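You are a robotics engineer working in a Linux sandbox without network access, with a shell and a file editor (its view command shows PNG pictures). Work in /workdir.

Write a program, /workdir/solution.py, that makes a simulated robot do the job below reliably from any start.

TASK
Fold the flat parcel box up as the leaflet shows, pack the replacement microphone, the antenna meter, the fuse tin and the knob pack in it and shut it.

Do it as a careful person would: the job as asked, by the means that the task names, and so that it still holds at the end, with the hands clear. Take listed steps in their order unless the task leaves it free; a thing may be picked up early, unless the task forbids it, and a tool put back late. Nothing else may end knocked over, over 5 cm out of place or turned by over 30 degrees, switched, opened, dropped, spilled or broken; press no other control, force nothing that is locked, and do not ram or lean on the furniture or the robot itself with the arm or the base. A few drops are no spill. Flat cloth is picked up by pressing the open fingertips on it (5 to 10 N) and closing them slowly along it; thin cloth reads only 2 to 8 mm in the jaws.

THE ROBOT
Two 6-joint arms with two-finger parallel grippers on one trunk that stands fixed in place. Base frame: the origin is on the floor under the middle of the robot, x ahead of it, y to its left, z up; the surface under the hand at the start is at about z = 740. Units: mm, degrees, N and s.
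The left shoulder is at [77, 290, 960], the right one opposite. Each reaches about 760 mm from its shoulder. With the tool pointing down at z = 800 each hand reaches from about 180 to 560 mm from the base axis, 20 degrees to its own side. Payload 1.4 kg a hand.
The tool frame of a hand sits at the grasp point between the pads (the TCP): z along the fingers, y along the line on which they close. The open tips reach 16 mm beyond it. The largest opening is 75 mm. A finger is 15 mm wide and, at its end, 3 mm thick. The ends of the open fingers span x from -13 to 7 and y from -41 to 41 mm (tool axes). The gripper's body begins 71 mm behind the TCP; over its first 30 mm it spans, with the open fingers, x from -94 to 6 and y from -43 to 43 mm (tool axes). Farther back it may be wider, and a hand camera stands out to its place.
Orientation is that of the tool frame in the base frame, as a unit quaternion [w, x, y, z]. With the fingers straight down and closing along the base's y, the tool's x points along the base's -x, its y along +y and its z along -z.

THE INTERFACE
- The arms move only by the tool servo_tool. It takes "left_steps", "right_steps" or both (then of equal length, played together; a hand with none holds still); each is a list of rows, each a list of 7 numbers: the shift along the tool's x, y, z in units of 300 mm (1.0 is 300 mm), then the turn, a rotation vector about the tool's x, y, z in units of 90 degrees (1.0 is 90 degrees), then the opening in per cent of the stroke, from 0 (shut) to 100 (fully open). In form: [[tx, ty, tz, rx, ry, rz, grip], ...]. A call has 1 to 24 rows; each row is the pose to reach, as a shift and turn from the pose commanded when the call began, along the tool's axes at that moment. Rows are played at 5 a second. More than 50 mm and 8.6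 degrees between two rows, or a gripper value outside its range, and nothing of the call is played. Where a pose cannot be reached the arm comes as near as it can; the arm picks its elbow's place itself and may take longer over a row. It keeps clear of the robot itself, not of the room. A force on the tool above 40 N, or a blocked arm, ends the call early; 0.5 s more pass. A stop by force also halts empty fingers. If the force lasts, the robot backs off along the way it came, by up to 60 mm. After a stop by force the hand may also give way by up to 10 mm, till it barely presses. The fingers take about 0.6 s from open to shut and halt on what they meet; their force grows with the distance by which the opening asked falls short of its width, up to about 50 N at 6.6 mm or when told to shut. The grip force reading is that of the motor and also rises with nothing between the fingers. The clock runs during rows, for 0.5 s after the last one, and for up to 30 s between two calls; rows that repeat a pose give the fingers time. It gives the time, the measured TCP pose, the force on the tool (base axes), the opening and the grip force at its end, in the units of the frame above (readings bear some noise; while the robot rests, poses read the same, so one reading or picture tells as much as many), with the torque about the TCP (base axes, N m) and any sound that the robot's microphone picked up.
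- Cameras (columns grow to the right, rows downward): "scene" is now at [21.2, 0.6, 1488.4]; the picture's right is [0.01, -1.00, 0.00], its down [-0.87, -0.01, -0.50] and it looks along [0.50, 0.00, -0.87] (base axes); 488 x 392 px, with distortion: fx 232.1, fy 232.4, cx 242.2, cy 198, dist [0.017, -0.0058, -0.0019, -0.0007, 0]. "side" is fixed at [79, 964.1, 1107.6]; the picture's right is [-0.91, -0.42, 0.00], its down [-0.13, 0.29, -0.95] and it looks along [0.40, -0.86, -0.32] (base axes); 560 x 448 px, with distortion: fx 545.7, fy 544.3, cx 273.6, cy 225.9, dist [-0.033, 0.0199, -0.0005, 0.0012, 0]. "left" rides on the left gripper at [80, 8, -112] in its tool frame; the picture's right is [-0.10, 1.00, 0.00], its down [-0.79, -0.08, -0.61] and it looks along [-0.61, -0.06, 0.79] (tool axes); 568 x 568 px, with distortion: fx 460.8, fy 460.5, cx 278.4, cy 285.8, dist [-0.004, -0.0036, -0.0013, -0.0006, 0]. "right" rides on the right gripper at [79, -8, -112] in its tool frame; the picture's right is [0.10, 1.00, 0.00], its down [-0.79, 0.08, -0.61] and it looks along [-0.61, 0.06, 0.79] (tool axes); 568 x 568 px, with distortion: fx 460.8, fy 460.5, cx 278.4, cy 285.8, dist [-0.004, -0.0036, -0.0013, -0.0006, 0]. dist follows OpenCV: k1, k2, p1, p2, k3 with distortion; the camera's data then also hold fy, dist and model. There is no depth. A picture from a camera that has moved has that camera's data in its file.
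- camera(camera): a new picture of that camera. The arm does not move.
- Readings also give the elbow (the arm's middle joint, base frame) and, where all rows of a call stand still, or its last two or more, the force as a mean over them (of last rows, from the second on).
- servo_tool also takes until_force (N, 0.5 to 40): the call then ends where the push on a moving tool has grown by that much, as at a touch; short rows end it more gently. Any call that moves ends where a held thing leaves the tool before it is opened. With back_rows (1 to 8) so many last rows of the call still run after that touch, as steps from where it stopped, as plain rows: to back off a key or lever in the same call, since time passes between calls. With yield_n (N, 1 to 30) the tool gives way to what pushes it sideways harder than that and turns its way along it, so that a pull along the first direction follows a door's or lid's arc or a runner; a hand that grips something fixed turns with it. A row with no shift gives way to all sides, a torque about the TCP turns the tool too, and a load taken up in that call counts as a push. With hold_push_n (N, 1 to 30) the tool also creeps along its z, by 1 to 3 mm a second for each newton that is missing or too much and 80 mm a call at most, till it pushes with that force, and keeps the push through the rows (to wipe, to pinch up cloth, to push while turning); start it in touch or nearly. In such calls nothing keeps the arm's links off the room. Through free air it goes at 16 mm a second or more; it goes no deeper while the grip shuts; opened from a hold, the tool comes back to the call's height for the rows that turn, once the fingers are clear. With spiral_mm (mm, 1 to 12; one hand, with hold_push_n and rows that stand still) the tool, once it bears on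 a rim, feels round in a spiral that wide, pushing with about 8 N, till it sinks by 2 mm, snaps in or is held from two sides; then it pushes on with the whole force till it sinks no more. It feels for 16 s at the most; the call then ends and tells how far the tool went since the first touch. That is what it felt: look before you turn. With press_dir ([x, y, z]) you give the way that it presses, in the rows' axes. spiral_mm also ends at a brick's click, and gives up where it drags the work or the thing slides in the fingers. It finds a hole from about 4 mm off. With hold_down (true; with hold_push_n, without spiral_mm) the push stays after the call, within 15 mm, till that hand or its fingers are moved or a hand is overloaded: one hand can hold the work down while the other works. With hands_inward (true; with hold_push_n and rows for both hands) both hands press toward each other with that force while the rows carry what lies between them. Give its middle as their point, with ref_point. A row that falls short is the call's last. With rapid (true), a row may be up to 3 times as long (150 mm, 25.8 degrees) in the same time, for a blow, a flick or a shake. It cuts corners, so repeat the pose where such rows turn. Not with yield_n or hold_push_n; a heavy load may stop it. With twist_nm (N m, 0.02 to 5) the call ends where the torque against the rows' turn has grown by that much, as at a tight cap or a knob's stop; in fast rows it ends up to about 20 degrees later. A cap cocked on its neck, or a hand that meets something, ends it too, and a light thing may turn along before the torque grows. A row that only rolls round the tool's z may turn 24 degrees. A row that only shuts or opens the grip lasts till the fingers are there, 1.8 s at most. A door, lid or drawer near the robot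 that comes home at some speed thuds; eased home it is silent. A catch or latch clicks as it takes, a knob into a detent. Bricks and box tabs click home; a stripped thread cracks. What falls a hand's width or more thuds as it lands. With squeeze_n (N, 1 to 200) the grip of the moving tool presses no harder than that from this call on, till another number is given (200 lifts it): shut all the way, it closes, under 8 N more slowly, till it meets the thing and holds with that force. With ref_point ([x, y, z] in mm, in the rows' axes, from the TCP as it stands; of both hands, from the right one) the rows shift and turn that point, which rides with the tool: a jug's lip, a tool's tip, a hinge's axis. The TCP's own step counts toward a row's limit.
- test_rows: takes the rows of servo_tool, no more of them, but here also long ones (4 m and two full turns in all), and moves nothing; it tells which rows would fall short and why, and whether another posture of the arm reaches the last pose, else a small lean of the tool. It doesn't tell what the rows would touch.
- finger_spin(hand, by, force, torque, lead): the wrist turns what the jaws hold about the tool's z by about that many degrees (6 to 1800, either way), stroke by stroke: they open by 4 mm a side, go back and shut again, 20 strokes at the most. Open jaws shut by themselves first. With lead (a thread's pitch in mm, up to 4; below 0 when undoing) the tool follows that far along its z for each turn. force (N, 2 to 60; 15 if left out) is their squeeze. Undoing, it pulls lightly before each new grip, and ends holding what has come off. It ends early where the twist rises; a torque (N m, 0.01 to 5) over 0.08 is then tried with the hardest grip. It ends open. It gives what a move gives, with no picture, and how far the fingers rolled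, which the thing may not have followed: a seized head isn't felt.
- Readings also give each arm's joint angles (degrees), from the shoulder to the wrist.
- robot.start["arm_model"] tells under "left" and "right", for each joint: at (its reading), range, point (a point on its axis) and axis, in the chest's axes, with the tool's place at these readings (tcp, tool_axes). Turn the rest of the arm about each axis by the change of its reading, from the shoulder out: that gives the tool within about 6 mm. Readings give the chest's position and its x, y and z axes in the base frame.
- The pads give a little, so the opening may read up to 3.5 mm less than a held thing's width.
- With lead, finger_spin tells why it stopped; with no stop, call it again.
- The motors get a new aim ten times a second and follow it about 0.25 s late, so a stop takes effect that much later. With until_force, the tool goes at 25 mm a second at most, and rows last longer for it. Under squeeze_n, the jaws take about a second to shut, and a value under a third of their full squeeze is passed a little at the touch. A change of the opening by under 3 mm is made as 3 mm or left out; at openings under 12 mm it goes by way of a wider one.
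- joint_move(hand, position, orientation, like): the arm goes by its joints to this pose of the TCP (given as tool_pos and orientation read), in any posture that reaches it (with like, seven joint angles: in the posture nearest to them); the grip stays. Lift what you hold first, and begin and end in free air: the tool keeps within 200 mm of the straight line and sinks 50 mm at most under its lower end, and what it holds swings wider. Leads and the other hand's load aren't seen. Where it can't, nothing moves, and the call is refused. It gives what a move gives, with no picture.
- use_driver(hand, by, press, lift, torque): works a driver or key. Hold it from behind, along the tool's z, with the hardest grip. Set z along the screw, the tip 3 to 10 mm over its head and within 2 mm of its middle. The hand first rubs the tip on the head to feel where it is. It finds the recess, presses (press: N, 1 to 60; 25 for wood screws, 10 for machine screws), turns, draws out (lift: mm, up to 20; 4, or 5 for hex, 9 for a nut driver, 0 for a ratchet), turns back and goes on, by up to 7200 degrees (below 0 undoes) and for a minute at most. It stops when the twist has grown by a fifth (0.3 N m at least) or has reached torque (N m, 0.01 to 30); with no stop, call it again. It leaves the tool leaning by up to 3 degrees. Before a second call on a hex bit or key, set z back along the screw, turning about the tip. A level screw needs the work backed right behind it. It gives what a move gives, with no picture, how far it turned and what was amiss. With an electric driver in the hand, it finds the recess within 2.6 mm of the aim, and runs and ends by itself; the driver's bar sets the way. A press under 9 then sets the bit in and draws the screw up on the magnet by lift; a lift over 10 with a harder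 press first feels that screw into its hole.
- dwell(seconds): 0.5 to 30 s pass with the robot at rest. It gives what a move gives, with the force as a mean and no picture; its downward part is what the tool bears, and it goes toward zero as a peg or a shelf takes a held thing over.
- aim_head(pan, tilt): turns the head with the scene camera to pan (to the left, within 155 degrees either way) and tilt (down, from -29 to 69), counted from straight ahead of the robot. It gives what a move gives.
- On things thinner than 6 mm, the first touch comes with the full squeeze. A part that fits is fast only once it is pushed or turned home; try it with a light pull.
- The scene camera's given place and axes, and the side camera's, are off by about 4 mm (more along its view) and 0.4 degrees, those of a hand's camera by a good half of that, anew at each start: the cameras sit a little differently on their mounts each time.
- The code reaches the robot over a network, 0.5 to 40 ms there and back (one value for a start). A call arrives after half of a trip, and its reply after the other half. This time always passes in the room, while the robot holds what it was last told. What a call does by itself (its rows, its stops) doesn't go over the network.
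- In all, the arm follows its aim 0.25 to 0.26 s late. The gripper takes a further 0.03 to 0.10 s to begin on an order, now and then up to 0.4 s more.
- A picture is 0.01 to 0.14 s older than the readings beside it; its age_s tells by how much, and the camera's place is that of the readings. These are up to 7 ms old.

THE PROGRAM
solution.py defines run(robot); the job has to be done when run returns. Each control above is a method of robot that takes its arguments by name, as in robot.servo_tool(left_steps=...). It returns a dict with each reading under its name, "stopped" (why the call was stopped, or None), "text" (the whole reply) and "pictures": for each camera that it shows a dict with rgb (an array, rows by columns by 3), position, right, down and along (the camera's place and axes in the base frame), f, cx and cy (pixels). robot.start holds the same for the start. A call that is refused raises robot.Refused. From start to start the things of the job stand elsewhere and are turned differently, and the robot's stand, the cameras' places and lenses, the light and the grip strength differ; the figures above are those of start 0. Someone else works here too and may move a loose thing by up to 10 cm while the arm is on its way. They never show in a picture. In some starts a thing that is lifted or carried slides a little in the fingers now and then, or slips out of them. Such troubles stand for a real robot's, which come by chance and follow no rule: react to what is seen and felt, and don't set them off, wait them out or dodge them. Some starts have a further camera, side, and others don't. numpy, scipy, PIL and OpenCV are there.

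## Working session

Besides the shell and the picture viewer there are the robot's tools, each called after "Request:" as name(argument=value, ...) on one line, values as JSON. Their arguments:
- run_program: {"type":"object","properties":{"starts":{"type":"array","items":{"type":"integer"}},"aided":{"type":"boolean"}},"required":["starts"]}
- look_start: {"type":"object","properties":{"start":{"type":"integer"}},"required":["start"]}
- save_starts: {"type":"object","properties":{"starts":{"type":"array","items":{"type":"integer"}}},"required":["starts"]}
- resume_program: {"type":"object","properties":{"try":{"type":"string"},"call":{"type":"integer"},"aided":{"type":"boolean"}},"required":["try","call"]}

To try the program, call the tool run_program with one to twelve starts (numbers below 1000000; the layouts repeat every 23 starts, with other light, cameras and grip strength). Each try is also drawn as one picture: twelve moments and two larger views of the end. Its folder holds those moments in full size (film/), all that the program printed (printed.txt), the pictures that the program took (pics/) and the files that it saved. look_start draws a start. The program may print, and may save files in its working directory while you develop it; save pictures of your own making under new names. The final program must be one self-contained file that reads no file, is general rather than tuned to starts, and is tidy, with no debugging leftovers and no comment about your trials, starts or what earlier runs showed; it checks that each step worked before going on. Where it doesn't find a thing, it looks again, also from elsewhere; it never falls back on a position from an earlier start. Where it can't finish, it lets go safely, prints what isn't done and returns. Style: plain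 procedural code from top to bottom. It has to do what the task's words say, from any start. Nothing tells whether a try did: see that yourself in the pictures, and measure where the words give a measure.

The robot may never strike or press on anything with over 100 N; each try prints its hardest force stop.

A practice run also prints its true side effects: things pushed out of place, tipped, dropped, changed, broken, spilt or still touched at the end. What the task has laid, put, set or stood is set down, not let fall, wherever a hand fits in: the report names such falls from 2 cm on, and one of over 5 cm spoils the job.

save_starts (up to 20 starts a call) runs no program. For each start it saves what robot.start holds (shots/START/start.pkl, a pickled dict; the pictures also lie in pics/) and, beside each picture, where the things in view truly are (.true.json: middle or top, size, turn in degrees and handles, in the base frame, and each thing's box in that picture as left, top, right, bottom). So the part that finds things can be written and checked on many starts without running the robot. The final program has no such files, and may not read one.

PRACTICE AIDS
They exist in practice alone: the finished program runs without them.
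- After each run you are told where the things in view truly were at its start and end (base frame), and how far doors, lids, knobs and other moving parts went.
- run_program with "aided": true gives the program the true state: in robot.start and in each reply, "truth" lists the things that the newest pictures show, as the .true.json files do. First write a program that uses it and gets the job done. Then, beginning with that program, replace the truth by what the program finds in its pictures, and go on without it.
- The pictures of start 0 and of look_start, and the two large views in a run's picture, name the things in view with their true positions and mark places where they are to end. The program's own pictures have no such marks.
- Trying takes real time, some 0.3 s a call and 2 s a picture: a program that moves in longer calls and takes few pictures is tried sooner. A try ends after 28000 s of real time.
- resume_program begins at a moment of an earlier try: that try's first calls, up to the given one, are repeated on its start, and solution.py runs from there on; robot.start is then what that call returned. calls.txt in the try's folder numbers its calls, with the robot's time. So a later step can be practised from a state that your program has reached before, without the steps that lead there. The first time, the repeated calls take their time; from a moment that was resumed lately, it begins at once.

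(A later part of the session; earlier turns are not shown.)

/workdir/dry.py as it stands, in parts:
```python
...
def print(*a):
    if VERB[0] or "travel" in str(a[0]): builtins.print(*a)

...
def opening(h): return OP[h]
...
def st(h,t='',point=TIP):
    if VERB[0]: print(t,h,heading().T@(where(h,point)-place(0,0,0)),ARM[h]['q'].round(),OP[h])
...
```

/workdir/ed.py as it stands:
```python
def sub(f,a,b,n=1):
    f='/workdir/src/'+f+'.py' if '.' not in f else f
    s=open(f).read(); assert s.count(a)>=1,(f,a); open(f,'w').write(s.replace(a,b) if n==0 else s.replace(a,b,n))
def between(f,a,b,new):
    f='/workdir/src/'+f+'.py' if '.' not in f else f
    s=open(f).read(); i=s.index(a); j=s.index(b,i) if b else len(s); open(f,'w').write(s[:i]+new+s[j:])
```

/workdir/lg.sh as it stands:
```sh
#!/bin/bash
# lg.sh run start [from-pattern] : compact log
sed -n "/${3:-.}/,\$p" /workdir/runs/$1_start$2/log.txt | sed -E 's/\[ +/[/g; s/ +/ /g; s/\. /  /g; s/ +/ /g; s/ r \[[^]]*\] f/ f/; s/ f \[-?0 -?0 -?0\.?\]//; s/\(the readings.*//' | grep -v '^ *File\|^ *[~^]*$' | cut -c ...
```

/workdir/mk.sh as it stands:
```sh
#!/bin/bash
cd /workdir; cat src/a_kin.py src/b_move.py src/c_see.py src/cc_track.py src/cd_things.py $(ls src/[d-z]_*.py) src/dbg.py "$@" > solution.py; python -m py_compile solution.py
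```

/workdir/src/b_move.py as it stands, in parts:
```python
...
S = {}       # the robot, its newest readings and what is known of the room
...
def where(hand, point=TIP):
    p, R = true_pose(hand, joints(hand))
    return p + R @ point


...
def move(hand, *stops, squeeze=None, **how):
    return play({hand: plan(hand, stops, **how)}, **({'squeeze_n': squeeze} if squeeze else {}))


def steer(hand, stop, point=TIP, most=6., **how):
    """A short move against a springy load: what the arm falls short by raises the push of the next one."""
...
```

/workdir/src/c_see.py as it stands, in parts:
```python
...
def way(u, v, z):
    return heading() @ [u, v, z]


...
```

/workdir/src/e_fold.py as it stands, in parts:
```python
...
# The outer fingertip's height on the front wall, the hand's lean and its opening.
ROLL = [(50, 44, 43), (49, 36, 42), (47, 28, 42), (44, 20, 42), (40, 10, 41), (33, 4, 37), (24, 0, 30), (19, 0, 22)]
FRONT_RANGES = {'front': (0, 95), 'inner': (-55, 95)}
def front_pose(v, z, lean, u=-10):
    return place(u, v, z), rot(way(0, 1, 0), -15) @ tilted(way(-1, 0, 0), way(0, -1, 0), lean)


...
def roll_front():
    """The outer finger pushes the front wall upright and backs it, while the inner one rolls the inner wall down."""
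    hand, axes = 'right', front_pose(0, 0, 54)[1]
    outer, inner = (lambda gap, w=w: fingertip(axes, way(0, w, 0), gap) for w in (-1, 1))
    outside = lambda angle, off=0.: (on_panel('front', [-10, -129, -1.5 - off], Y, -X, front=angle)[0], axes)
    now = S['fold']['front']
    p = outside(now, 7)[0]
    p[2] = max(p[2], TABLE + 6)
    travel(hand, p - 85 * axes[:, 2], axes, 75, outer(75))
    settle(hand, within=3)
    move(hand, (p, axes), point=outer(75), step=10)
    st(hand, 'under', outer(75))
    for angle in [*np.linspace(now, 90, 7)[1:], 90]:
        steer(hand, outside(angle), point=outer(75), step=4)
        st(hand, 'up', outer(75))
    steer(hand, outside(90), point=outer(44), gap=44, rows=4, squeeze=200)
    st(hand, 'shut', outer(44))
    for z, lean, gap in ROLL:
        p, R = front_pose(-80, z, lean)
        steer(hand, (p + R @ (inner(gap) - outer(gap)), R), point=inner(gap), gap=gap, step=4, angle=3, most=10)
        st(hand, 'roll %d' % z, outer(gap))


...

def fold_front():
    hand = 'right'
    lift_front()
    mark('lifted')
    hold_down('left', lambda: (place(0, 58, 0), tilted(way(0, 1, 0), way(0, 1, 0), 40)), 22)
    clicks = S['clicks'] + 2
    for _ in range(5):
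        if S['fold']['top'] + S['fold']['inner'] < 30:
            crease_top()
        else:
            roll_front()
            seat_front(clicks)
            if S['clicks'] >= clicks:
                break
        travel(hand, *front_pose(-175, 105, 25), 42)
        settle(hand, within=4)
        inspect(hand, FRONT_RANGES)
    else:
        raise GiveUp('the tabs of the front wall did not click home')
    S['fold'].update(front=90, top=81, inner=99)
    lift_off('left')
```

```bash
cd /workdir && cat ed.py && python - <<'E'
from ed import *
sub('e_fold', "ROLL = [(50, 44, 43), (49, 36, 42), (47, 28, 42), (44, 20, 42), (40, 10, 41), (33, 4, 37), (24, 0, 30), (19, 0, 22)]",
 "ROLL = [(50, 44, 44), (49, 36, 44), (47, 28, 41), (44, 20, 41), (40, 10, 41), (33, 4, 38), (24, 0, 35), (14, 0, 32), (7, 0, 32)]")
between('e_fold', "    for angle in [*np.linspace(now, 90, 7)[1:], 90]:", "def fold_front():", '''    for angle in np.linspace(now, 84, 7)[1:]:
        steer(hand, outside(angle), point=outer(75), step=4)
        st(hand, 'up', outer(75))
    move(hand, outside(84), point=outer(44), gap=44, rows=4, squeeze=200, force=way(0, 2, 0))
    st(hand, 'shut', outer(44))
    for z, lean, gap in ROLL:
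        p, R = front_pose(-80, z, lean)
        steer(hand, (p + R @ (inner(gap) - outer(gap)), R), point=inner(gap), gap=gap, step=4, angle=3, most=10)
        st(hand, 'roll %d' % z, outer(gap))


def seat_front(clicks):
    """Squeeze the two walls together at their feet. Then, holding them lightly, rub the inner one down till it clicks."""
    hand, height = 'right', 7
    for press in 4, 14, 18, 22:
        move(hand, front_pose(-74, height, 0), gap=0, squeeze=200, rows=5, force=way(0, 1, -3), rest=6)
        st(hand, 'squeezed')
        together, p = opening(hand) < 11.5, where(hand)
        for squeeze in 7, 8, 6:
            if together and S['clicks'] < clicks and S['read'][hand + '_gripper_force'] > 15:
                move(hand, (p, None), gap=0, squeeze=squeeze, rest=3)
        if together and S['clicks'] < clicks:
            move(hand, (p - press / 2 * Z, None), force=-press * Z, rows=4, rest=1)
            st(hand, 'rubbed')
            move(hand, (where(hand), None), rows=3)
        if S['clicks'] >= clicks:
            break
        height, gap = (24, 15) if together else (7, 30)
        move(hand, (None, None), gap=gap, rest=1)
        move(hand, front_pose(gap / 2 - 81, height, 0), force=way(0, 1, 0), rows=3)
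    move(hand, front_pose(-75, 16, 0), gap=34, rows=3, rest=2)
    move(hand, front_pose(-78, 70, 6), front_pose(-85, 100, 12))


''')
E
sed -n '/^def roll_front/,/^def fold_front/p' src/e_fold.py; cat x_u.py; ./mk.sh x_u.py; cat dall.sh
```

```text
def sub(f,a,b,n=1):
    f='/workdir/src/'+f+'.py' if '.' not in f else f
    s=open(f).read(); assert s.count(a)>=1,(f,a); open(f,'w').write(s.replace(a,b) if n==0 else s.replace(a,b,n))
def between(f,a,b,new):
    f='/workdir/src/'+f+'.py' if '.' not in f else f
    s=open(f).read(); i=s.index(a); j=s.index(b,i) if b else len(s); open(f,'w').write(s[:i]+new+s[j:])
def roll_front():
    """The outer finger pushes the front wall upright and backs it, while the inner one rolls the inner wall down."""
    hand, axes = 'right', front_pose(0, 0, 54)[1]
    outer, inner = (lambda gap, w=w: fingertip(axes, way(0, w, 0), gap) for w in (-1, 1))
    outside = lambda angle, off=0.: (on_panel('front', [-10, -129, -1.5 - off], Y, -X, front=angle)[0], axes)
    now = S['fold']['front']
    p = outside(now, 7)[0]
    p[2] = max(p[2], TABLE + 6)
    travel(hand, p - 85 * axes[:, 2], axes, 75, outer(75))
    settle(hand, within=3)
    move(hand, (p, axes), point=outer(75), step=10)
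    st(hand, 'under', outer(75))
    for angle in np.linspace(now, 84, 7)[1:]:
        steer(hand, outside(angle), point=outer(75), step=4)
        st(hand, 'up', outer(75))
    move(hand, outside(84), point=outer(44), gap=44, rows=4, squeeze=200, force=way(0, 2, 0))
    st(hand, 'shut', outer(44))
    for z, lean, gap in ROLL:
        p, R = front_pose(-80, z, lean)
        steer(hand, (p + R @ (inner(gap) - outer(gap)), R), point=inner(gap), gap=gap, step=4, angle=3, most=10)
        st(hand, 'roll %d' % z, outer(gap))


def seat_front(clicks):
    """Squeeze the two walls together at their feet. Then, holding them lightly, rub the inner one down till it clicks."""
    hand, height = 'right', 7
    for press in 4, 14, 18, 22:
        move(hand, front_pose(-74, height, 0), gap=0, squeeze=200, rows=5, force=way(0, 1, -3), rest=6)
        st(hand, 'squeezed')
        together, p = opening(hand) < 11.5, where(hand)
        for squeeze in 7, 8, 6:
            if together and S['clicks'] < clicks and S['read'][hand + '_gripper_force'] > 15:
                move(hand, (p, None), gap=0, squeeze=squeeze, rest=3)
        if together and S['clicks'] < clicks:
            move(hand, (p - press / 2 * Z, None), force=-press * Z, rows=4, rest=1)
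            st(hand, 'rubbed')
            move(hand, (where(hand), None), rows=3)
        if S['clicks'] >= clicks:
            break
        height, gap = (24, 15) if together else (7, 30)
        move(hand, (None, None), gap=gap, rest=1)
        move(hand, front_pose(gap / 2 - 81, height, 0), force=way(0, 1, 0), rows=3)
    move(hand, front_pose(-75, 16, 0), gap=34, rows=3, rest=2)
    move(hand, front_pose(-78, 70, 6), front_pose(-85, 100, 12))


def fold_front():
UNTIL='fold_lid'
#!/bin/bash
cd /workdir; (python dry.py 0 1 2 3 4 5 6 7 8 9 10 11 > v/d1.txt 2>&1 & python dry.py 12 13 14 15 16 17 18 19 20 21 22 > v/d2.txt 2>&1; wait); cat v/d1.txt v/d2.txt
```

Request:
resume_program(try="053_start3", call=474, aided=true)

```text
start 3: the program ran to its end; ended at 1134 s after 277 calls; force stops 0; side effects: none; picture: runs/058_start3/film.png
truly, at the start (base frame, mm): flat parcel box middle [463.0, 265.0, 741.0], turned 30.0 degrees; replacement microphone middle [578.0, -190.0, 752.0], turned -159.0 degrees; flat parcel box inside top [462.0, 266.0, 743.0], turned 30.0 degrees; antenna meter middle [294.0, 49.0, 751.0], turned -95.0 degrees; fuse tin middle [435.0, -74.0, 749.0], turned -24.0 degrees; knob pack middle [554.0, -66.0, 750.0], turned -92.0 degrees; flat parcel box left side middle [353.0, 202.0, 741.0], turned to 0.0 degrees (shut 90.0, open 0.0); flat parcel box left back ear middle [301.0, 293.0, 741.0], turned to 0.0 degrees (shut 90.0, open 0.0); flat parcel box back wall middle [409.0, 360.0, 741.0], turned to -0.0 degrees (shut 90.0, open 0.0); flat parcel box left front ear middle [405.0, 110.0, 741.0], turned to -0.0 degrees (shut 90.0, open 0.0); flat parcel box front wall middle [518.0, 169.0, 741.0], turned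 to -0.0 degrees (shut 90.0, open 0.0); flat parcel box left lid wing middle [255.0, 397.0, 741.0], turned to 0.0 degrees (shut 90.0, open 0.0); flat parcel box lid middle [357.0, 451.0, 741.0], turned to -0.0 degrees (shut 90.0, open 0.0); flat parcel box wall top middle [534.0, 140.0, 741.0], turned to -0.0 degrees (shut 90.0, open 0.0); flat parcel box right side middle [574.0, 328.0, 741.0], turned to -0.0 degrees (shut 90.0, open 0.0); flat parcel box right back ear middle [522.0, 419.0, 741.0], turned to 0.0 degrees (shut 90.0, open 0.0)
truly, at the end (base frame, mm): flat parcel box middle [397.0, 170.0, 741.0], turned 0.0 degrees; replacement microphone middle [578.0, -190.0, 752.0], turned -159.0 degrees; flat parcel box inside top [397.0, 172.0, 743.0], turned 0.0 degrees; antenna meter middle [435.0, -200.0, 751.0], turned -91.0 degrees; fuse tin middle [407.0, -116.0, 749.0], turned -92.0 degrees; knob pack middle [554.0, -66.0, 750.0], turned -92.0 degrees; flat parcel box wall top middle [397.0, 94.0, 803.0], turned to 82.4 degrees (shut 90.0, open 0.0); flat parcel box right back ear middle [465.0, 247.0, 773.0], turned to 87.2 degrees (shut 90.0, open 0.0); flat parcel box back wall middle [398.0, 280.0, 742.0], turned to 0.3 degrees (shut 90.0, open 0.0); flat parcel box left back ear middle [330.0, 247.0, 773.0], turned to 87.0 degrees (shut 90.0, open 0.0); flat parcel box inner wall middle [397.0, 98.0, 773.0], turned to 96.9 degrees (shut 90.0, open 0.0); flat parcel box front wall middle [397.0, 91.0, 772.0], turned to 89.6 degrees (shut 90.0, open 0.0); flat parcel box left front ear middle [330.0, 94.0, 773.0], turned to 89.6 degrees (shut 90.0, open 0.0); flat parcel box right front ear middle [465.0, 94.0, 773.0], turned to 89.6 degrees (shut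 90.0, open 0.0); flat parcel box right side middle [494.0, 170.0, 772.0], turned to 88.9 degrees (shut 90.0, open 0.0); flat parcel box left side middle [300.0, 170.0, 772.0], turned to 88.9 degrees (shut 90.0, open 0.0)
truly, parts that move: flat parcel box left side turns from 90 (shut) to 0 (open) degrees: 0 at the start, 0 to 91.3 on the way, 88.9 at the end; flat parcel box left back ear turns from 90 (shut) to 0 (open) degrees: 0 at the start, 0 to 87.4 on the way, 87 at the end; flat parcel box back wall turns from 90 (shut) to 0 (open) degrees: -0 at the start, -0.2 to 0.4 on the way, 0.3 at the end; flat parcel box left front ear turns from 90 (shut) to 0 (open) degrees: -0 at the start, -0 to 111.6 on the way, 89.6 at the end; flat parcel box front wall turns from 90 (shut) to 0 (open) degrees: -0 at the start, -1.1 to 91.3 on the way, 89.6 at the end; flat parcel box left lid wing turns from 90 (shut) to 0 (open) degrees: 0 at the start, 0 to 0 on the way, 0 at the end; flat parcel box lid turns from 90 (shut) to 0 (open) degrees: -0 at the start, -0.3 to -0 on the way, -0.3 at the end; flat parcel box wall top turns from 90 (shut) to 0 (open) degrees: -0 at the start, -1.1 to 109.5 on the way, 82.4 at the end
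UNTIL t 1134.0 calls 751
```

```bash
cd /workdir && ls runs | tail -2 && ./lg.sh 058 3 | sed -E 's/ box \[(.*)\]/ \1/' | cut -c1-200 | tail -n +22
```

```text
057_start3
058_start3
[531] crease r [-25 -138.6 22.9] e [-0 -0.2 1.1] f [1.3 0.7 -3.8] op 2.5 26.3 FW=17 WT=54 396, 170, 741 0 0 
[532] crease r [-25.4 -139.7 17.5] e [-0.4 -0.9 -0.2] f [1.3 0.7 -3.8] op 2.5 27.0 FW=11 WT=73 396, 170, 741 0 0 
[533] crease r [-25.8 -139.9 11.2] e [-0.8 -1.2 -2.2] f [1.3 0.8 -3.4] op 2.5 26.9 FW=5 WT=91 396, 170, 741 0 0 
[534] crease r [-26.3 -138.1 13.7] e [-1.3 0.4 4.7] f [1.6 0.7 -4.2] op 2.5 26.3 FW=7 WT=101 396, 170, 741 0 0 ROOM 17
[539] back r [-24.8 -118.6 51.5] e [0.2 -1.6 -0.2] f [0.8 2.1 -0.5] op 2.5 25.8 FW=47 IW=1 WT=63 396, 170, 741 0 0 ROOM 25
 look 547 right moved [0.1 -0.7 -0.5] share 0.98 n 177 err [6.1 5.5 1.3] front 25/24 u1.0 s1.0 inner -2/2 u1.3 s1.0
[552] under r [-10.1 -127.5 15.6] e [-0.1 0.5 1.1] op 74.9 0.1 FW=24 WT=57 396, 170, 741 0 0 
[553] up r [-9.6 -125.1 22 ] e [0.4 -4 -6.5] f [-0.3 -0 0.9] op 74.9 0.0 FW=29 396, 170, 741 0 0 
[554] up r [-9.8 -119.1 30.8] e [0.2 -3.3 -4.5] f [-0.5 0.1 1.5] op 74.9 0.1 FW=39 396, 170, 741 0 0 
[555] up r [-9.8 -114.2 36.7] e [0.2 -4.8 -4.5] f [-0.6 0.6 1.8] op 74.9 0.0 FW=46 396, 170, 741 0 0 
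[556] up r [-9.9 -108.1 41.7] e [0.1 -6 -4.1] f [-0.6 1.4 1.8] op 74.9 0.0 FW=54 396, 170, 741 0 0 
[557] up r [-10 -98.9 46.6] e [0 -4.8 -2.5] f [-0.6 2.2 1.7] op 74.9 0.3 FW=66 WT=54 396, 170, 741 0 0 
[558] up r [-10.5 -92.9 48.4] e [-0.5 -7.2 -2.7] f [-0.4 3.5 1.2] op 75.2 0.8 FW=73 WT=47 396, 170, 741 0 0 
[559] shut r [-12.2 -73.3 80.8] e [-2.2 12.4 29.7] f [-0 2 0.] op 45.4 6.1 FW=90 IW=-11 LFE=98 RFE=98 WT=19 396, 170, 741 0 0 
[560] roll 50 r [-12.9 -70.2 80.2] e [-2.9 9.8 30.2] f [1.6 4.7 -4.9] op 45.7 7.5 WT=29 396, 170, 741 0 0 
[561] roll 49 r [-13.1 -66.7 78.4] e [-3.1 13.3 29.4] f [2.7 5.4 -8 ] op 45.7 8.1 IW=-10 LFE=104 RFE=103 WT=37 396, 170, 741 0 0 
[562] roll 47 r [-13.1 -63.8 77.9] e [-3.1 16.2 30.9] f [2.9 4.3 -8.5] op 44.6 19.9 LFE=106 RFE=105 WT=45 396, 170, 741 0 0 
[563] roll 44 r [-12.5 -62.2 75.9] e [-2.5 17.8 31.9] f [3 3.4 -8.9] op 44.6 19.7 WT=53 396, 170, 741 0 0 
[564] roll 40 r [-13.3 -60.1 73.3] e [-3.3 19.9 33.3] f [3.1 2.3 -9.2] op 44.3 19.6 IW=-8 WT=62 396, 170, 741 0 0 
[565] roll 33 r [-13.5 -57.8 72.6] e [-3.5 22.2 39.6] f [3 1.3 -9.5] op 42.5 20.8 LFE=101 RFE=100 WT=67 396, 170, 741 0 0 
[566] roll 24 r [-13.8 -55.3 74.6] e [-3.8 24.7 50.6] f [2.8 0.6 -9.6] op 37.4 14.1 IW=-6 LFE=97 RFE=97 396, 170, 741 0 0 
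[567] roll 14 r [-15.5 -56.3 71.8] e [-5.5 23.7 57.8] f [2.6 0.4 -9.6] op 37.4 25.1 IW=-8 WT=69 396, 170, 741 0 0 
[568] roll 7 r [-15 -56.2 69.7] e [-5 23.8 62.7] f [2.5 0.4 -9.7] op 37.4 24.5 396, 170, 741 0 0 
[569] squeezed r [-20.9 -115.9 48.3] e [-10.9 -41.9 41.3] f [-0 1 -3.] op 5.0 50.9 FW=0 IW=3 LFE=87 RFE=87 WT=109 396, 170, 741 0 0 
 NOTE 570 stopped in row 5 (right hand): the held thing left the tool; the commanded pose is now the measured one []
[576] rubbed r [-19.6 -134.5 44.5] e [1.2 -18.5 -1.8] f [0 0 -4.] op 2.5 27.2 WT=93 396, 170, 741 0 0 
[580] squeezed r [-17.9 -127.2 21.2] e [-7.9 -53.2 -2.8] f [-0 1 -3.] op 8.3 6.0 IW=1 WT=108 396, 170, 741 0 0 
[581] rubbed r [-19.3 -141 4 ] e [-1.4 -13.8 -10.2] f [0 0 -14.] op 2.2 50.9 WT=89 396, 170, 741 0 0 
[585] squeezed r [-15.2 -130.7 29.5] e [-5.2 -56.7 5.5] f [-0 1 -3.] op 2.2 50.8 FW=24 IW=-1 WT=78 396, 170, 741 0 0 
[587] rubbed r [-15 -140.2 3.1] e [0.2 -9.6 -17.5] f [0 0 -18.] op 2.9 8.4 FW=0 IW=3 WT=87 396, 170, 741 0 0 
[591] squeezed r [-13.2 -128.1 33.8] e [-3.2 -54.1 9.8] f [-0 1 -3.] op 2.5 50.8 FW=30 IW=-3 WT=74 396, 170, 741 0 0 
[593] rubbed r [-12 -142.7 2.3] e [1.2 -14.6 -20.5] f [0 0 -22.] op 2.9 7.8 FW=0 IW=3 WT=87 396, 170, 741 0 0 
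 look 602 right moved [0.5 -0.4 -0.3] share 0.99 n 179 err [6.2 4.8 1.2] front 24/23 u1.0 s1.0 inner 0/2 u1.3 s1.0
[606] under r [-10.9 -128.6 15 ] e [-0.9 -0.5 0.7] op 74.9 0.4 FW=22 IW=1 WT=60 396, 170, 741 0 0 
[607] up r [-10.6 -125.1 22.2] e [-0.6 -3.9 -6.1] f [-0.2 0.1 0.8] op 74.9 0.5 FW=29 396, 170, 741 0 0 
[608] up r [-10.2 -120 30.1] e [-0.2 -4.1 -5.2] f [-0.3 0.3 1.3] op 74.9 0.3 FW=38 396, 170, 741 0 0 
[609] up r [-10 -112.6 38.1] e [-0 -3.1 -3 ] f [-0.4 0.6 1.6] op 74.9 0.4 FW=48 396, 170, 741 0 0 
[610] up r [-10.5 -106.3 42.4] e [-0.5 -4.1 -3.4] f [-0.4 1.1 1.7] op 74.9 0.7 FW=57 396, 170, 741 0 0 
[611] up r [-11 -99.3 45.8] e [-1 -5.2 -3.4] f [-0.3 1.9 1.6] op 74.9 1.6 FW=65 WT=55 396, 170, 741 0 0 
[612] up r [-11.2 -92.9 48.8] e [-1.2 -7.2 -2.3] f [-0.1 3.3 1 ] op 75.2 1.8 FW=72 IW=0 WT=48 396, 170, 741 0 0 
[613] shut r [-5.5 -72.3 72.6] e [4.5 13.4 21.6] f [-0 2 0.] op 43.9 0.0 FW=77 IW=1 WT=78 396, 170, 741 0 0 
[614] roll 50 r [-5.5 -64.7 70 ] e [4.5 15.3 20 ] f [0.3 1.7 -2 ] op 43.9 0.0 FW=81 LFE=97 RFE=98 WT=86 396, 170, 741 0 0 
[615] roll 49 r [-5.4 -64.4 68.5] e [4.6 15.6 19.5] f [0.6 1.5 -4.2] op 43.9 0.1 396, 170, 741 0 0 
[616] roll 47 r [-5.4 -61.4 67.4] e [4.6 18.6 20.4] f [1.1 1.1 -6.6] op 40.3 0.0 FW=84 LFE=102 RFE=102 396, 170, 741 0 0 
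[617] roll 44 r [-4.9 -56.5 63.3] e [5.1 23.5 19.3] f [1.4 -0 -8.7] op 40.3 0.0 FW=90 IW=3 LFE=110 LS=90 RFE=110 RS=90 WT=90 396, 170, 741 0 0 
[618] roll 40 r [-5.8 -56.1 62.4] e [4.2 23.9 22.4] f [1.6 -0.8 -9.8] op 40.3 0.0 396, 170, 741 0 0 
[619] roll 33 r [-6.1 -56.2 61.6] e [3.9 23.8 28.6] f [1.6 -1 -9.8] op 36.7 0.0 396, 170, 741 0 0 
[620] roll 24 r [-5.3 -56.4 61.7] e [4.7 23.6 37.7] f [1.5 -1 -9.8] op 33.8 0.1 396, 170, 741 0 0 
[621] roll 14 r [-7.3 -56.2 59.9] e [2.7 23.8 45.9] f [1.6 -0.7 -9.8] op 33.8 0.1 396, 170, 741 0 0 
[622] roll 7 r [-7.5 -56.6 59 ] e [2.5 23.4 52 ] f [1.7 -0.3 -9.8] op 33.8 0.0 396, 170, 741 0 0 
[623] squeezed r [-5.7 -53.8 62 ] e [4.3 20.2 55 ] f [-0 1 -3.] op 0.0 39.4 397, 170, 741 0 0 
[627] rubbed r [3.9 -43.3 63.8] e [9.7 10.5 3.8] f [0 0 -4.] op 0.0 39.1 FW=78 IW=10 LFE=89 RFE=89 WT=93 397, 170, 741 0 0 
[631] squeezed r [5.2 -50.1 61.5] e [15.2 23.9 37.5] f [-0 1 -3.] op 0.0 39.5 IW=13 WT=91 397, 170, 741 0 0 
[635] rubbed r [13.1 -41.8 52 ] e [8 8.2 -2.5] f [0 0 -14.] op 0.0 39.3 IW=55 WT=63 397, 170, 741 0 0 
[639] squeezed r [14.5 -40.4 54.7] e [24.5 33.6 30.7] f [-0 1 -3.] op 0.0 39.3 IW=51 WT=66 397, 170, 741 0 0 
[643] rubbed r [0 -60.4 3 ] e [-14.5 -20 -42.8] f [0 0 -18.] op 0.0 39.3 FW=35 IW=30 LFE=87 LS=86 RFE=87 RS=86 397, 170, 741 0 0 ROOM 36
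[647] squeezed r [-11.7 -69.3 17.3] e [-1.7 4.7 -6.7] f [-0 1 -3.] op 0.0 39.8 FW=39 IW=24 WT=53 397, 170, 741 0 0 ROOM 37
[651] rubbed r [-15.6 -72.8 1.9] e [-3.9 -3.5 -4.4] f [0 0 -22.] op 0.0 39.8 FW=28 IW=29 WT=65 397, 170, 741 0 0 
 look 659 right moved [0.5 0.4 0 ] share 0.94 n 136 err [6.1 5.5 1 ] front 39/39 u1.5 s0.9 inner 4/20 u2.3 s0.9
[663] under r [-9.9 -124.8 28.1] e [0.1 -1.4 2.1] op 74.9 0.1 FW=39 IW=23 WT=52 397, 170, 741 0 0 
[664] up r [-10.6 -116.2 32.4] e [-0.6 -1.5 -4.2] f [-0.1 -0.2 0.7] op 74.9 0.2 FW=42 397, 170, 741 0 0 
[665] up r [-11.5 -112.2 36.4] e [-1.5 -2.4 -4.5] f [-0.2 -0.2 1.2] op 74.9 0.1 FW=49 397, 170, 741 0 0 
[666] up r [-10.9 -107 41.2] e [-0.9 -2.6 -3.4] f [-0.2 -0.1 1.5] op 74.9 0.1 FW=56 397, 170, 741 0 0 
[667] up r [-10.8 -101.2 45 ] e [-0.8 -2.8 -2.6] f [-0.2 0.2 1.6] op 74.9 0.7 FW=63 397, 170, 741 0 0 
[668] up r [-11.6 -95.9 47 ] e [-1.6 -3.8 -2.8] f [-0 0.8 1.6] op 74.9 0.2 FW=70 397, 170, 741 0 0 
[669] up r [-10.5 -88 52.1] e [-0.5 -2.3 1 ] f [0.1 1.5 1 ] op 74.9 0.3 FW=80 RFE=88 397, 170, 741 0 0 
[670] shut r [-11.5 -78.8 65.5] e [-1.5 6.9 14.4] f [-0 2 0.] op 43.9 0.0 FW=89 LFE=90 RFE=90 397, 170, 741 0 0 
[671] roll 50 r [-0.2 -75.6 66.3] e [9.8 4.4 16.3] f [-0.1 3.3 -2.3] op 43.9 0.1 FW=90 LFE=92 RFE=92 WT=54 397, 170, 741 0 0 
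[672] roll 49 r [-1.2 -75.6 65.6] e [8.8 4.4 16.6] f [-0.1 4.6 -4.7] op 43.9 0.3 397, 170, 741 0 0 
[673] roll 47 r [-1.3 -75.8 65.7] e [8.7 4.2 18.7] f [0 6 -7.8] op 41.0 1.4 WT=57 397, 170, 741 0 0 
[674] roll 44 r [-1.9 -75.5 64.8] e [8.1 4.5 20.8] f [0.2 5.4 -8.4] op 41.0 0.9 LFE=94 WT=61 397, 170, 741 0 0 
[675] roll 40 r [-2.5 -75.6 64.9] e [7.5 4.4 24.9] f [0.4 4.6 -8.8] op 41.4 1.7 RFE=94 397, 170, 741 0 0 
[676] roll 33 r [-2.6 -75.5 64.3] e [7.4 4.5 31.3] f [0.5 3.8 -9.2] op 38.9 1.9 IW=24 WT=63 397, 170, 741 0 0 
[677] roll 24 r [-2.3 -75.5 64.5] e [7.7 4.5 40.5] f [0.7 3 -9.5] op 35.3 2.3 IW=27 WT=65 397, 170, 741 0 0 
[678] roll 14 r [-1.2 -77.7 63.2] e [8.8 2.3 49.2] f [0.8 2.5 -9.6] op 32.8 1.9 397, 170, 741 0 0 
[679] roll 7 r [-1.3 -76.8 63.3] e [8.7 3.2 56.3] f [0.9 2.3 -9.7] op 32.8 1.5 WT=66 397, 170, 741 0 0 
[680] squeezed r [0.3 -71.3 64.6] e [10.3 2.7 57.6] f [-0 1 -3.] op 0.0 40.0 LS=88 RS=88 WT=81 397, 170, 741 0 0 
[684] rubbed r [7.9 -73.8 68.9] e [7.6 -2.6 6.3] f [0 0 -4.] op 0.0 39.7 FW=55 IW=32 LFE=89 LS=86 RFE=88 RS=86 WT=78 397, 170, 741 0 0 
[688] squeezed r [5.8 -67.6 63.1] e [15.8 6.4 39.1] f [-0 1 -3.] op 0.0 38.2 FW=70 LFE=105 LS=90 RFE=106 RS=90 397, 170, 741 0 0 
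[692] rubbed r [14.2 -51.2 63.3] e [8.4 16.4 7.2] f [0 0 -14.] op 0.0 38.0 FW=65 IW=40 LFE=101 RFE=101 WT=72 397, 170, 741 0 0 
[696] squeezed r [13.6 -51.8 65.1] e [23.6 22.2 41.1] f [-0 1 -3.] op 0.0 39.3 FW=63 LFE=96 RFE=96 397, 170, 741 0 0 
[700] rubbed r [-12.2 -76.5 3.2] e [-25.8 -24.7 -52.8] f [0 0 -18.] op 0.0 39.5 FW=30 IW=28 LFE=87 LS=86 RFE=87 RS=86 WT=62 397, 170, 741 0 0 
[704] squeezed r [-14.6 -70.9 20.1] e [-4.6 3.1 -3.9] f [-0 1 -3.] op 0.0 39.3 FW=36 IW=24 WT=56 397, 170, 741 0 0 
[708] rubbed r [-20.7 -76.8 2.2] e [-6.1 -5.9 -6.9] f [0 0 -22.] op 0.0 38.8 FW=26 IW=29 WT=66 397, 170, 741 0 0 
 look 717 right moved [0.5 0.1 -0 ] share 0.85 n 128 err [6.2 5.6 1 ] front 36/36 u1.5 s0.8 inner 5/21 u2.0 s0.7
[721] under r [-10.7 -125.1 25.5] e [-0.7 -0.7 1.4] op 74.9 0.0 FW=36 IW=24 WT=53 397, 170, 741 0 0 
[722] up r [-10.2 -117.6 32.2] e [-0.2 -1.7 -3 ] f [-0.1 -0 0.4] op 74.9 0.0 FW=41 397, 170, 741 0 0 
[723] up r [-10.7 -113.5 37.3] e [-0.7 -2.6 -2.7] f [-0.1 0.2 0.6] op 74.9 0.6 FW=48 397, 170, 741 0 0 
[724] up r [-11.2 -107.8 41.1] e [-1.2 -2.6 -3 ] f [-0.1 0.5 0.8] op 74.9 0.2 FW=55 397, 170, 741 0 0 
[725] up r [-10.8 -101.3 45.7] e [-0.8 -2.3 -1.6] f [-0 0.8 0.8] op 74.9 0.1 FW=64 397, 170, 741 0 0 
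[726] up r [-11.4 -95.9 48.1] e [-1.4 -3.4 -1.6] f [0.1 1.4 0.6] op 74.9 0.4 FW=71 397, 170, 741 0 0 
[727] up r [-12.1 -89.1 49.4] e [-2.1 -3.4 -1.7] f [0.4 2 0.3] op 74.9 0.0 FW=78 RFE=88 397, 170, 741 0 0 
[728] shut r [-8 -83.9 55.3] e [2 1.9 4.2] f [0 2 0.] op 44.3 0.6 FW=86 LFE=89 397, 170, 741 0 0 
[729] roll 50 r [-8.6 -79.6 51.2] e [1.4 0.4 1.2] f [-0 2.2 -0.2] op 44.3 0.7 FW=89 LFE=91 RFE=91 397, 170, 741 0 0 
[730] roll 49 r [-9.5 -79.9 50.3] e [0.5 0.1 1.3] f [0.1 2.5 -0.6] op 44.3 0.4 WT=54 397, 170, 741 0 0 
[731] roll 47 r [-10.4 -78.5 50.2] e [-0.4 1.5 3.2] f [0.3 2.7 -1.3] op 41.4 0.6 IW=27 LFE=93 RFE=93 WT=59 397, 170, 741 0 0 
[732] roll 44 r [-9.9 -79 50.3] e [0.1 1 6.3] f [0.6 3.3 -2.5] op 41.4 0.7 IW=31 WT=64 397, 170, 741 0 0 
[733] roll 40 r [-8.7 -78.4 46.6] e [1.3 1.6 6.6] f [0.8 3.6 -3.7] op 41.4 2.2 IW=38 WT=73 397, 170, 741 0 0 
[734] roll 33 r [-7.6 -79.7 40.6] e [2.4 0.3 7.6] f [0.8 3.9 -5 ] op 37.1 2.9 IW=45 LS=88 RS=88 WT=83 397, 170, 741 0 0 
[735] roll 24 r [-6.1 -80.1 26.9] e [3.9 -0.1 2.9] f [0.6 4 -5.4] op 34.2 3.0 IW=48 LFE=92 LS=90 RFE=92 RS=90 WT=96 397, 170, 741 0 0 
 NOTE 736 stopped in row 3 (right hand): the held thing left the tool; the commanded pose is now the measured one []
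[739] roll 14 r [-4.1 -80.4 22.7] e [1.9 -1.1 0.5] f [-0.2 0.1 -0.1] op 31.7 2.4 IW=53 LFE=89 RFE=89 397, 170, 741 0 0 
[740] roll 7 r [-5.9 -80.2 21.8] e [4.1 -0.2 14.8] f [-0.1 0.7 -2.5] op 31.7 2.3 397, 170, 741 0 0 
[741] squeezed r [-6.1 -75.3 20.3] e [3.9 -1.3 13.3] f [0 1 -3.] op 8.6 50.8 IW=108 LS=88 RS=88 WT=71 397, 170, 741 0 0 
[743] rubbed r [-5.2 -76.7 18.1] e [0.8 -1.4 -0.2] f [0 0 -4.] op 9.4 9.1 IW=100 WT=79 397, 170, 741 0 0 
 NOTE 745 None [('right hand out of reach, approached as far as the arm can', "row 1 (row 1: the arm can't take that pose from this posture; short by 0.0 mm and 3.0 degre
[747] squeezed r [-3.3 -75.7 42.8] e [6.7 -1.7 18.8] f [0 1 -3.] op 8.6 51.4 IW=98 WT=82 397, 170, 741 0 0 
MARK fold_lid call 751 t 1134.0
UNTIL FW=89 IW=96 LBE=87 LFE=89 LS=88 RBE=87 RFE=89 RS=88 WT=82 397, 170, 741 0 0
```

```bash
cd /workdir && cat > t42.py <<'E'
import numpy as np
def d(a): a=np.radians(a); return np.array([-np.cos(a),np.sin(a)])
def clear(FW,WT,IW,L,r,gap=75):
    h=np.array([-79,1.5]); n=-d(FW+90)
    tip=h+r*d(FW)+1.5*n
    e=h+61.2*d(FW)+6.5*d(FW+WT)+58.8*d(FW+WT+IW)
    a=np.radians(L); z=np.array([np.sin(a),-np.cos(a)]); y=np.array([np.cos(a),np.sin(a)])
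    x=e-tip
    return gap-x@y-1.0, x@z
for r in 50,44:
  for WT in 54,62:
    print('r',r,'WT',WT)
    for L in 54,60,66,72:
        print('  L',L,' '.join('%d:%.0f(%.0f)'%(F,*clear(F,WT,1,L,r)) for F in (17,30,40,50,60,66,72,78,84,90)))
E
python t42.py; sed -n 1,277p src/d_survey.py
```

```text
r 50 WT 54
  L 54 17:38(-64) 30:24(-54) 40:16(-45) 50:9(-34) 60:4(-22) 66:2(-15) 72:1(-7) 78:1(1) 84:1(8) 90:2(16)
  L 60 17:31(-60) 30:19(-49) 40:11(-38) 50:6(-27) 60:2(-15) 66:1(-7) 72:1(1) 78:1(8) 84:2(16) 90:4(23)
  L 66 17:25(-55) 30:14(-43) 40:8(-32) 50:3(-20) 60:1(-7) 66:1(1) 72:1(8) 78:2(16) 84:4(23) 90:7(30)
  L 72 17:20(-50) 30:10(-36) 40:5(-25) 50:2(-12) 60:1(1) 66:1(8) 72:2(16) 78:4(23) 84:7(30) 90:11(37)
r 50 WT 62
  L 54 17:31(-58) 30:19(-47) 40:12(-37) 50:6(-25) 60:3(-13) 66:2(-6) 72:2(2) 78:2(9) 84:4(17) 90:6(24)
  L 60 17:25(-53) 30:14(-41) 40:8(-30) 50:4(-18) 60:2(-6) 66:2(2) 72:2(9) 78:4(17) 84:6(24) 90:9(31)
  L 66 17:20(-48) 30:10(-34) 40:5(-23) 50:2(-11) 60:2(2) 66:2(9) 72:4(17) 78:6(24) 84:9(31) 90:12(38)
  L 72 17:15(-42) 30:7(-28) 40:3(-16) 50:2(-3) 60:2(9) 66:4(17) 72:6(24) 78:9(31) 84:12(38) 90:17(44)
r 44 WT 54
  L 54 17:40(-70) 30:25(-60) 40:15(-51) 50:7(-40) 60:2(-28) 66:-1(-20) 72:-3(-12) 78:-3(-4) 84:-3(4) 90:-3(12)
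  L 60 17:33(-66) 30:19(-55) 40:10(-44) 50:4(-33) 60:-1(-20) 66:-3(-12) 72:-3(-4) 78:-3(4) 84:-3(12) 90:-1(20)
  L 66 17:26(-61) 30:14(-49) 40:6(-37) 50:1(-25) 60:-3(-12) 66:-3(-4) 72:-3(4) 78:-3(12) 84:-1(20) 90:2(28)
  L 72 17:20(-56) 30:9(-42) 40:3(-30) 50:-2(-17) 60:-3(-4) 66:-3(4) 72:-3(12) 78:-1(20) 84:2(28) 90:5(35)
r 44 WT 62
  L 54 17:33(-64) 30:20(-53) 40:11(-43) 50:5(-31) 60:0(-19) 66:-1(-11) 72:-2(-3) 78:-2(5) 84:-1(13) 90:1(21)
  L 60 17:26(-59) 30:14(-47) 40:7(-36) 50:2(-24) 60:-1(-11) 66:-2(-3) 72:-2(5) 78:-1(13) 84:1(21) 90:4(28)
  L 66 17:21(-54) 30:10(-40) 40:4(-29) 50:-0(-16) 60:-2(-3) 66:-2(5) 72:-1(13) 78:1(21) 84:4(28) 90:7(35)
  L 72 17:15(-48) 30:6(-34) 40:1(-21) 50:-1(-8) 60:-2(5) 66:-1(13) 72:1(21) 78:4(28) 84:7(35) 90:11(42)


# ---------------------------------------------------------------- keeping clear

def spread_over(outline, step):
    """Points on and within an outline."""
    corners = np.array(outline, np.float32)
    rim = [np.linspace(a, b, int(np.linalg.norm(b - a) / step) + 1, endpoint=False)
           for a, b in zip(corners, np.roll(corners, -1, 0))]
    us, vs = (np.arange(low, high, step, dtype=float) for low, high in zip(corners.min(0), corners.max(0)))
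    inside = [(u, v) for u in us for v in vs if cv2.pointPolygonTest(corners, (u, v), True) > step / 2]
    points = np.vstack(rim + [np.reshape(inside, (-1, 2))])
    return np.c_[points, np.zeros(len(points))]


SHEETS = [spread_over(panel[3], 10) for panel in PANELS.values()]
TOPS = {name: spread_over(oblong(-length / 2, length / 2, width / 2), 6) + height * Z
        for name, ((length, width, height), outline, patch) in ITEMS.items()}


def in_box(pose):
    """A thing's pose in the box's frame."""
    return np.r_[(heading().T @ np.r_[pose[:2] - S['box'][:2], 0])[:2], pose[2] - S['box'][2]]


def floor_under(pose):
    return 3. * (np.abs(in_box(pose)[:2]) < [96, 79]).all()


def obstacles(without=None):
    """Points on the box, the leaflet and the things to pack."""
    parts = [points @ R.T + shift for R, shift, points in zip(*panel_frames(S['box'], S['fold']), SHEETS)]
    parts += [to_room(TOPS[name] + floor_under(pose) * Z, pose) for name, pose in S['items'].items() if name != without]
    points = np.vstack(parts + [leaflet_points()])
    return points[points[:, 2] > TABLE + 8]


def hand_room(p, R, gap, points):
    """The room between a hand, with its fingertips at p, and some points or the table."""
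    x, y, z = ((points - p) @ R + TIP).T
    y = np.abs(y)
    thick, back = np.interp(-z, (-16, 20, 54), (3, 10, 24)), np.interp(-z, (-16, 20, 54), (-6, -36, -62))
    parts = [(z - 16, -72 - z, x - 6.5, .75 * (back - x), gap / 2 - y, y - gap / 2 - thick),
             (z + 75, -190 - z, x - 11, -98 - x, y - 47), (z + 94, -140 - z, x - 104, -x, y - 34)]
    hull = (HULL[HULL[:, 2] < 0] - TIP) @ R.T + p
    return min(min(np.max(part, axis=0).min() for part in parts), hull[:, 2].min() - TABLE - 4)


def stand_room(hand, q, gap=75):
    """The room between a hand, as it truly is and as it is read, and the slab that the arms stand on."""
    rings = [(-6, 3, 16), (-36, 10, -20), (-64, 18, -40), (-92, 26, -58), (-94, 43 - gap / 2, -100)]
    hull = [(x, s * (gap / 2 + y), z) for back, y, z in rings for x in (back, 7) for s in (-1, 1)]
    hull += [(98, s * 26, z) for s in (-1, 1) for z in (-105, -140)]
    points = np.vstack([hull @ R.T + p for p, R in (true_pose(hand, q), forward(hand, q)[:2])])
    return np.linalg.norm(np.maximum(np.abs(points - [0, 0, 823]) - [160, 425, 37], 0), axis=1).min()


def room_at(hand, p, R, point=TIP, gap=75):
    """Degrees left at the joints, or millimetres to spare between the hand and the robot's stand, at a pose."""
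    q, room = solve(hand, p - R @ point, R)
    return room if room < -10 else min(room, stand_room(hand, q, gap) - 14)


def clearance(hand, q, gap, things, other):
    """The room between an arm and the table, the things on it, the robot's stand and the other arm's balls."""
    middles, radii = balls(hand, q + ARM[hand]['offset'], gap)
    middles = middles + ARM[hand]['shift']
    arms = np.linalg.norm(middles[:, None] - other[0], axis=2) - radii[:, None] - other[1]
    return min((things.query(middles)[0] - radii).min(), (middles[:, 2] - radii).min() - TABLE - 15,
               stand_room(hand, q, gap), arms.min() + 5)


def travel(hand, p, R, gap=None, point=TIP):
    """Swing to a pose in free air, by the shortest of some ways that keeps clear of everything."""
    start, goal = ARM[hand]['q'], nearest(hand, p, R, point)
    ARM[hand].update(lead=(ARM[hand]['lead'] + FRICTION) / 2, sag=ARM[hand]['sag'] / 2)
    things, wide, known = cKDTree(obstacles()), max(opening(hand), gap or 0), {}
    idle, = set(SIDE) - {hand}
    middles, radii = balls(idle, ARM[idle]['q'] + ARM[idle]['offset'], opening(idle))

    def lifted(q):
        at, axes = true_pose(hand, q)
        ways = [(0, 35), (35, 0), (0, 80), (70, 30), (0, 140), (60, 110), (0, 210)]
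        found = [solve(hand, at - back * axes[:, 2] + up * Z, axes)[0] for back, up in ways]
        return [q] + [np.clip(q, LIMITS[:, 0] + 3, LIMITS[:, 1] - 3) for q in found]

    def leg(a, b):
        key = (a.tobytes(), b.tobytes())
        if key not in known:
            count = int(np.abs((b - a) * [2, 2, 2, 1, 1, .5]).max() / 6) + 2
            known[key] = min(clearance(hand, q, wide, things, (middles + ARM[idle]['shift'], radii))
                             for q in np.linspace(a, b, count))
        return known[key]

    wanted = min(28., leg(start, start) - 1, leg(goal, goal) - 1)
    ways = [[start, a, b, goal] for a in lifted(start) for b in lifted(goal)]
    ways.sort(key=lambda stops: np.abs(np.diff(stops, axis=0)[:, :5]).sum())
    best = (-np.inf, None)
    for stops in ways:
        room = min(leg(stops[0], stops[1]), leg(stops[2], stops[3]), wanted)
        if room > best[0]:
            far = np.abs(stops[1] - stops[2]).max() > 12
            room = min(room, leg(stops[1], stops[2]) - far * (28 - wanted))
            best = max(best, (room, stops), key=lambda pair: pair[0])
        if best[0] >= wanted:
            break
    if best[0] < min(wanted - 3, 10): print('   travel', hand, 'wanted %d got %d' % (wanted, best[0]))
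    rows = []
    for a, b in zip(best[1][:-1], best[1][1:]):
        if a is not b:
            rows += sweep_joints(hand, b, None if a is start and b is not goal else gap)
            rows += rows[-1:] if b is not goal else []
    return play({hand: rows})


def leaning(hand, p, spin=0., pitch=0., roll=0.):
    """Tool axes at p: pointing down, pitched away from the shoulder, rolled and spun about the fingers."""
    azimuth = np.degrees(np.arctan2(p[1] - 300 * SIDE[hand], p[0] - 60))
    return rot(Z, azimuth) @ rot(Y, -pitch) @ rot(X, roll) @ rot(Z, spin) @ DOWN


def rest_pose(hand):
    p = np.array([250., 470 * SIDE[hand], 920])
    return p, leaning(hand, p)


def park(hand):
    if np.linalg.norm(where(hand) - rest_pose(hand)[0]) > 30:
        travel(hand, *rest_pose(hand), 75)


def viewpoint(hand, target, spin, pitch, roll, distance=250):
    """A reachable tool pose, clear of everything, from which the hand's camera sees the target."""
    points = obstacles()
    for more in (0, 10, 20, 30, 40, -10):
        R = leaning(hand, target, spin, pitch + more, roll)
        for back in range(distance, distance + 130, 20):
            p = target - R @ (unit([-.42, 0, .91]) * back + [80, 0, -112] - TIP)
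            low = p[2] - 38 * abs(R[2, 1])
            if low > TABLE + 60 and hand_room(p, R, 75, points) > 25 and room_at(hand, p, R) > 6:
                return p, R
    return None


# ---------------------------------------------------------------- looking round

def find_blank():
    """Find the flat box, the table's edges and the leaflet with the scene camera."""
    for pan in (15, 35, -5):
        call('aim_head', pan=pan, tilt=62)
        picture = photo('scene')
        pose, share = match_blank(picture, range(-90, 91, 3))
        if share > .5:
            for reach in (4, 3, 2):
                marks = blank_marks(picture, picture['camera'], pose, reach)
                pose = least_squares(lambda x: misfit(picture, picture['camera'], x, marks), pose,
                                     loss='cauchy', f_scale=.4).x
            S['box'] = S['first seen'] = pose
            S.update(table=find_table(picture), leaflet=find_leaflet(picture), pan=pan)
            if S['leaflet'] is not None:
                return
    raise GiveUp('the flat box and its leaflet were not found')


def find_items(names):
    """Find these things with the scene camera, turning the head if need be."""
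    for hand in SIDE:
        park(hand)
    before = {name: S['items'].pop(name) for name in names if name in S['items']}
    for pan in (S['pan'], S['pan'] - 25, S['pan'] - 45):
        call('aim_head', pan=pan, tilt=62)
        S['items'].update(spot_items(photo('scene'), [name for name in names if name not in S['items']]))
        if set(names) <= set(S['items']):
            break
    same = lambda a, b: a in before and b in S['items'] and np.linalg.norm((S['items'][b] - before[a])[:2]) < 22
    if set(DARK) <= set(names) & set(S['items']) and (same(*DARK) or same(*DARK[::-1])):
        S['items'].update(zip(DARK, [S['items'][name] for name in DARK[::-1]]))
    S['items'].update({name: before[name] for name in names if same(name, name)})
    call('aim_head', pan=S['pan'], tilt=62)
    return set(names) <= set(S['items'])


VIEWS = {       # place looked at (u, v), then spin, pitch and roll of the hand
    'left': [(-40, 130, 0, 0, 0), (30, 140, -80, 0, 0), (-60, -70, -80, -20, 0), (40, -110, 0, 20, -25),
             (-40, -110, 80, 0, 0), (40, 110, 80, 35, 0), (40, 120, 0, 15, 25), (0, -120, 0, 0, 0),
             (0, 200, 40, 10, 0), (-20, -100, -40, 10, 0)],
    'right': [(0, -140, 0, 0, 0), (-40, -120, 75, 20, 0), (0, -90, 0, 45, 20), (30, -120, -75, 20, 0),
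              (0, -120, 0, 25, -25), (-30, -110, 40, 45, -15), (-20, -130, -40, 10, 0), (0, -100, -30, 40, 0),
              (20, -130, 30, 15, 15)],
}


def learn_arms():
    """The readings are some degrees off: find the true joint angles from pictures of the flat blank."""
    views, done = [], []
    for hand in SIDE:
        count = 0
        for u, v, *angles in VIEWS[hand]:
            pose = viewpoint(hand, place(u, v, 0), *angles)
            if pose is None or count == 7:
                continue
            travel(hand, *pose, 75)
            settle(hand, within=3)
            picture = photo(hand)
            marks = fit_view(picture, S['box'])
            if marks:
                views.append((picture, marks))
                count += 1
                error = calibrate(done + [hand], views)
        park(hand)
        print(hand, count, count and round(error, 2), ARM[hand]['offset'], ARM[hand]['shift'])
        if count < 4 or error > 2:
            return False
        done.append(hand)
    return True


def survey():
    play({hand: sweep_joints(hand, nearest(hand, *rest_pose(hand), TIP), 75) for hand in SIDE})
    for _ in range(3):
        find_blank()
        if learn_arms() and np.linalg.norm(match_blank(photo('scene'), [S['box'][2]])[0] - S['box']) < 15:
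            return
        for arm in ARM.values():
            arm.update(offset=np.zeros(6), shift=np.zeros(3), mount=np.zeros(6))
    raise GiveUp('the arms could not be calibrated')


def look(camera, ranges=None, spread=5., picture=None):
    """Bring the box's pose and some of its creases' angles up to date. Tells whether the picture showed them."""
    picture, ranges = picture or photo(camera), ranges or {}
    for name, pose in S['items'].items():
        blot(picture, picture['hidden'], corners_of(name, pose, 3))
    for wide in (spread, 2.5 * spread):
        fit = fit_box(picture, S['box'], S['fold'], ranges, wide)
        seen(camera, fit, ranges)
        if fit and fit['share'] > .55 and fit['count'] >= 25:
            sure = [name for name in ranges if fit['unsure'][name] < 3 and fit['shares'][name] > .4]
            S['box'] = fit['pose']
            S['fold'].update({name: fit['fold'][name] for name in sure})
            return len(sure) == len(ranges)
    return False


def inspect(hand, ranges):
    """Measure the box and some of its creases, from elsewhere if need be. Tells whether the hand stayed put."""
    if look(hand, ranges):
        return True
    index = NAMES.index(next(iter(ranges), 'base'))
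    for spin, roll in (0, 0), (70, 0), (-70, 0), (0, 25), (0, -25):
        R, shift = (part[index] for part in panel_frames(S['box'], S['fold']))
        pose = viewpoint(hand, R @ SHEETS[index].mean(0) + shift, spin, 10, roll, 290)
        if pose and arm_gap({**{other: ARM[other]['q'] for other in SIDE}, hand: nearest(hand, *pose, TIP)},
                            dict.fromkeys(SIDE, 75)) > 15:
            travel(hand, *pose, 75)
            settle(hand, within=4)
            if look(hand, ranges, 10):
                return False
    park(hand)
    if not look('scene', ranges, 20):
        raise GiveUp('the box was lost from sight')
    return False


def approach(hand, pose, back, gap, ranges):
    """Bring a hand to some way behind a pose on the box, and look from there where that pose truly is."""
    sure = False
    for _ in range(4):
        p, R = pose()
        travel(hand, p - back * R[:, 2], R, gap)
        settle(hand, within=3)
        if sure:
            break
        sure = not inspect(hand, ranges)
        if not sure and np.linalg.norm(pose()[0] - p) < 12:
            break
    return pose()
```

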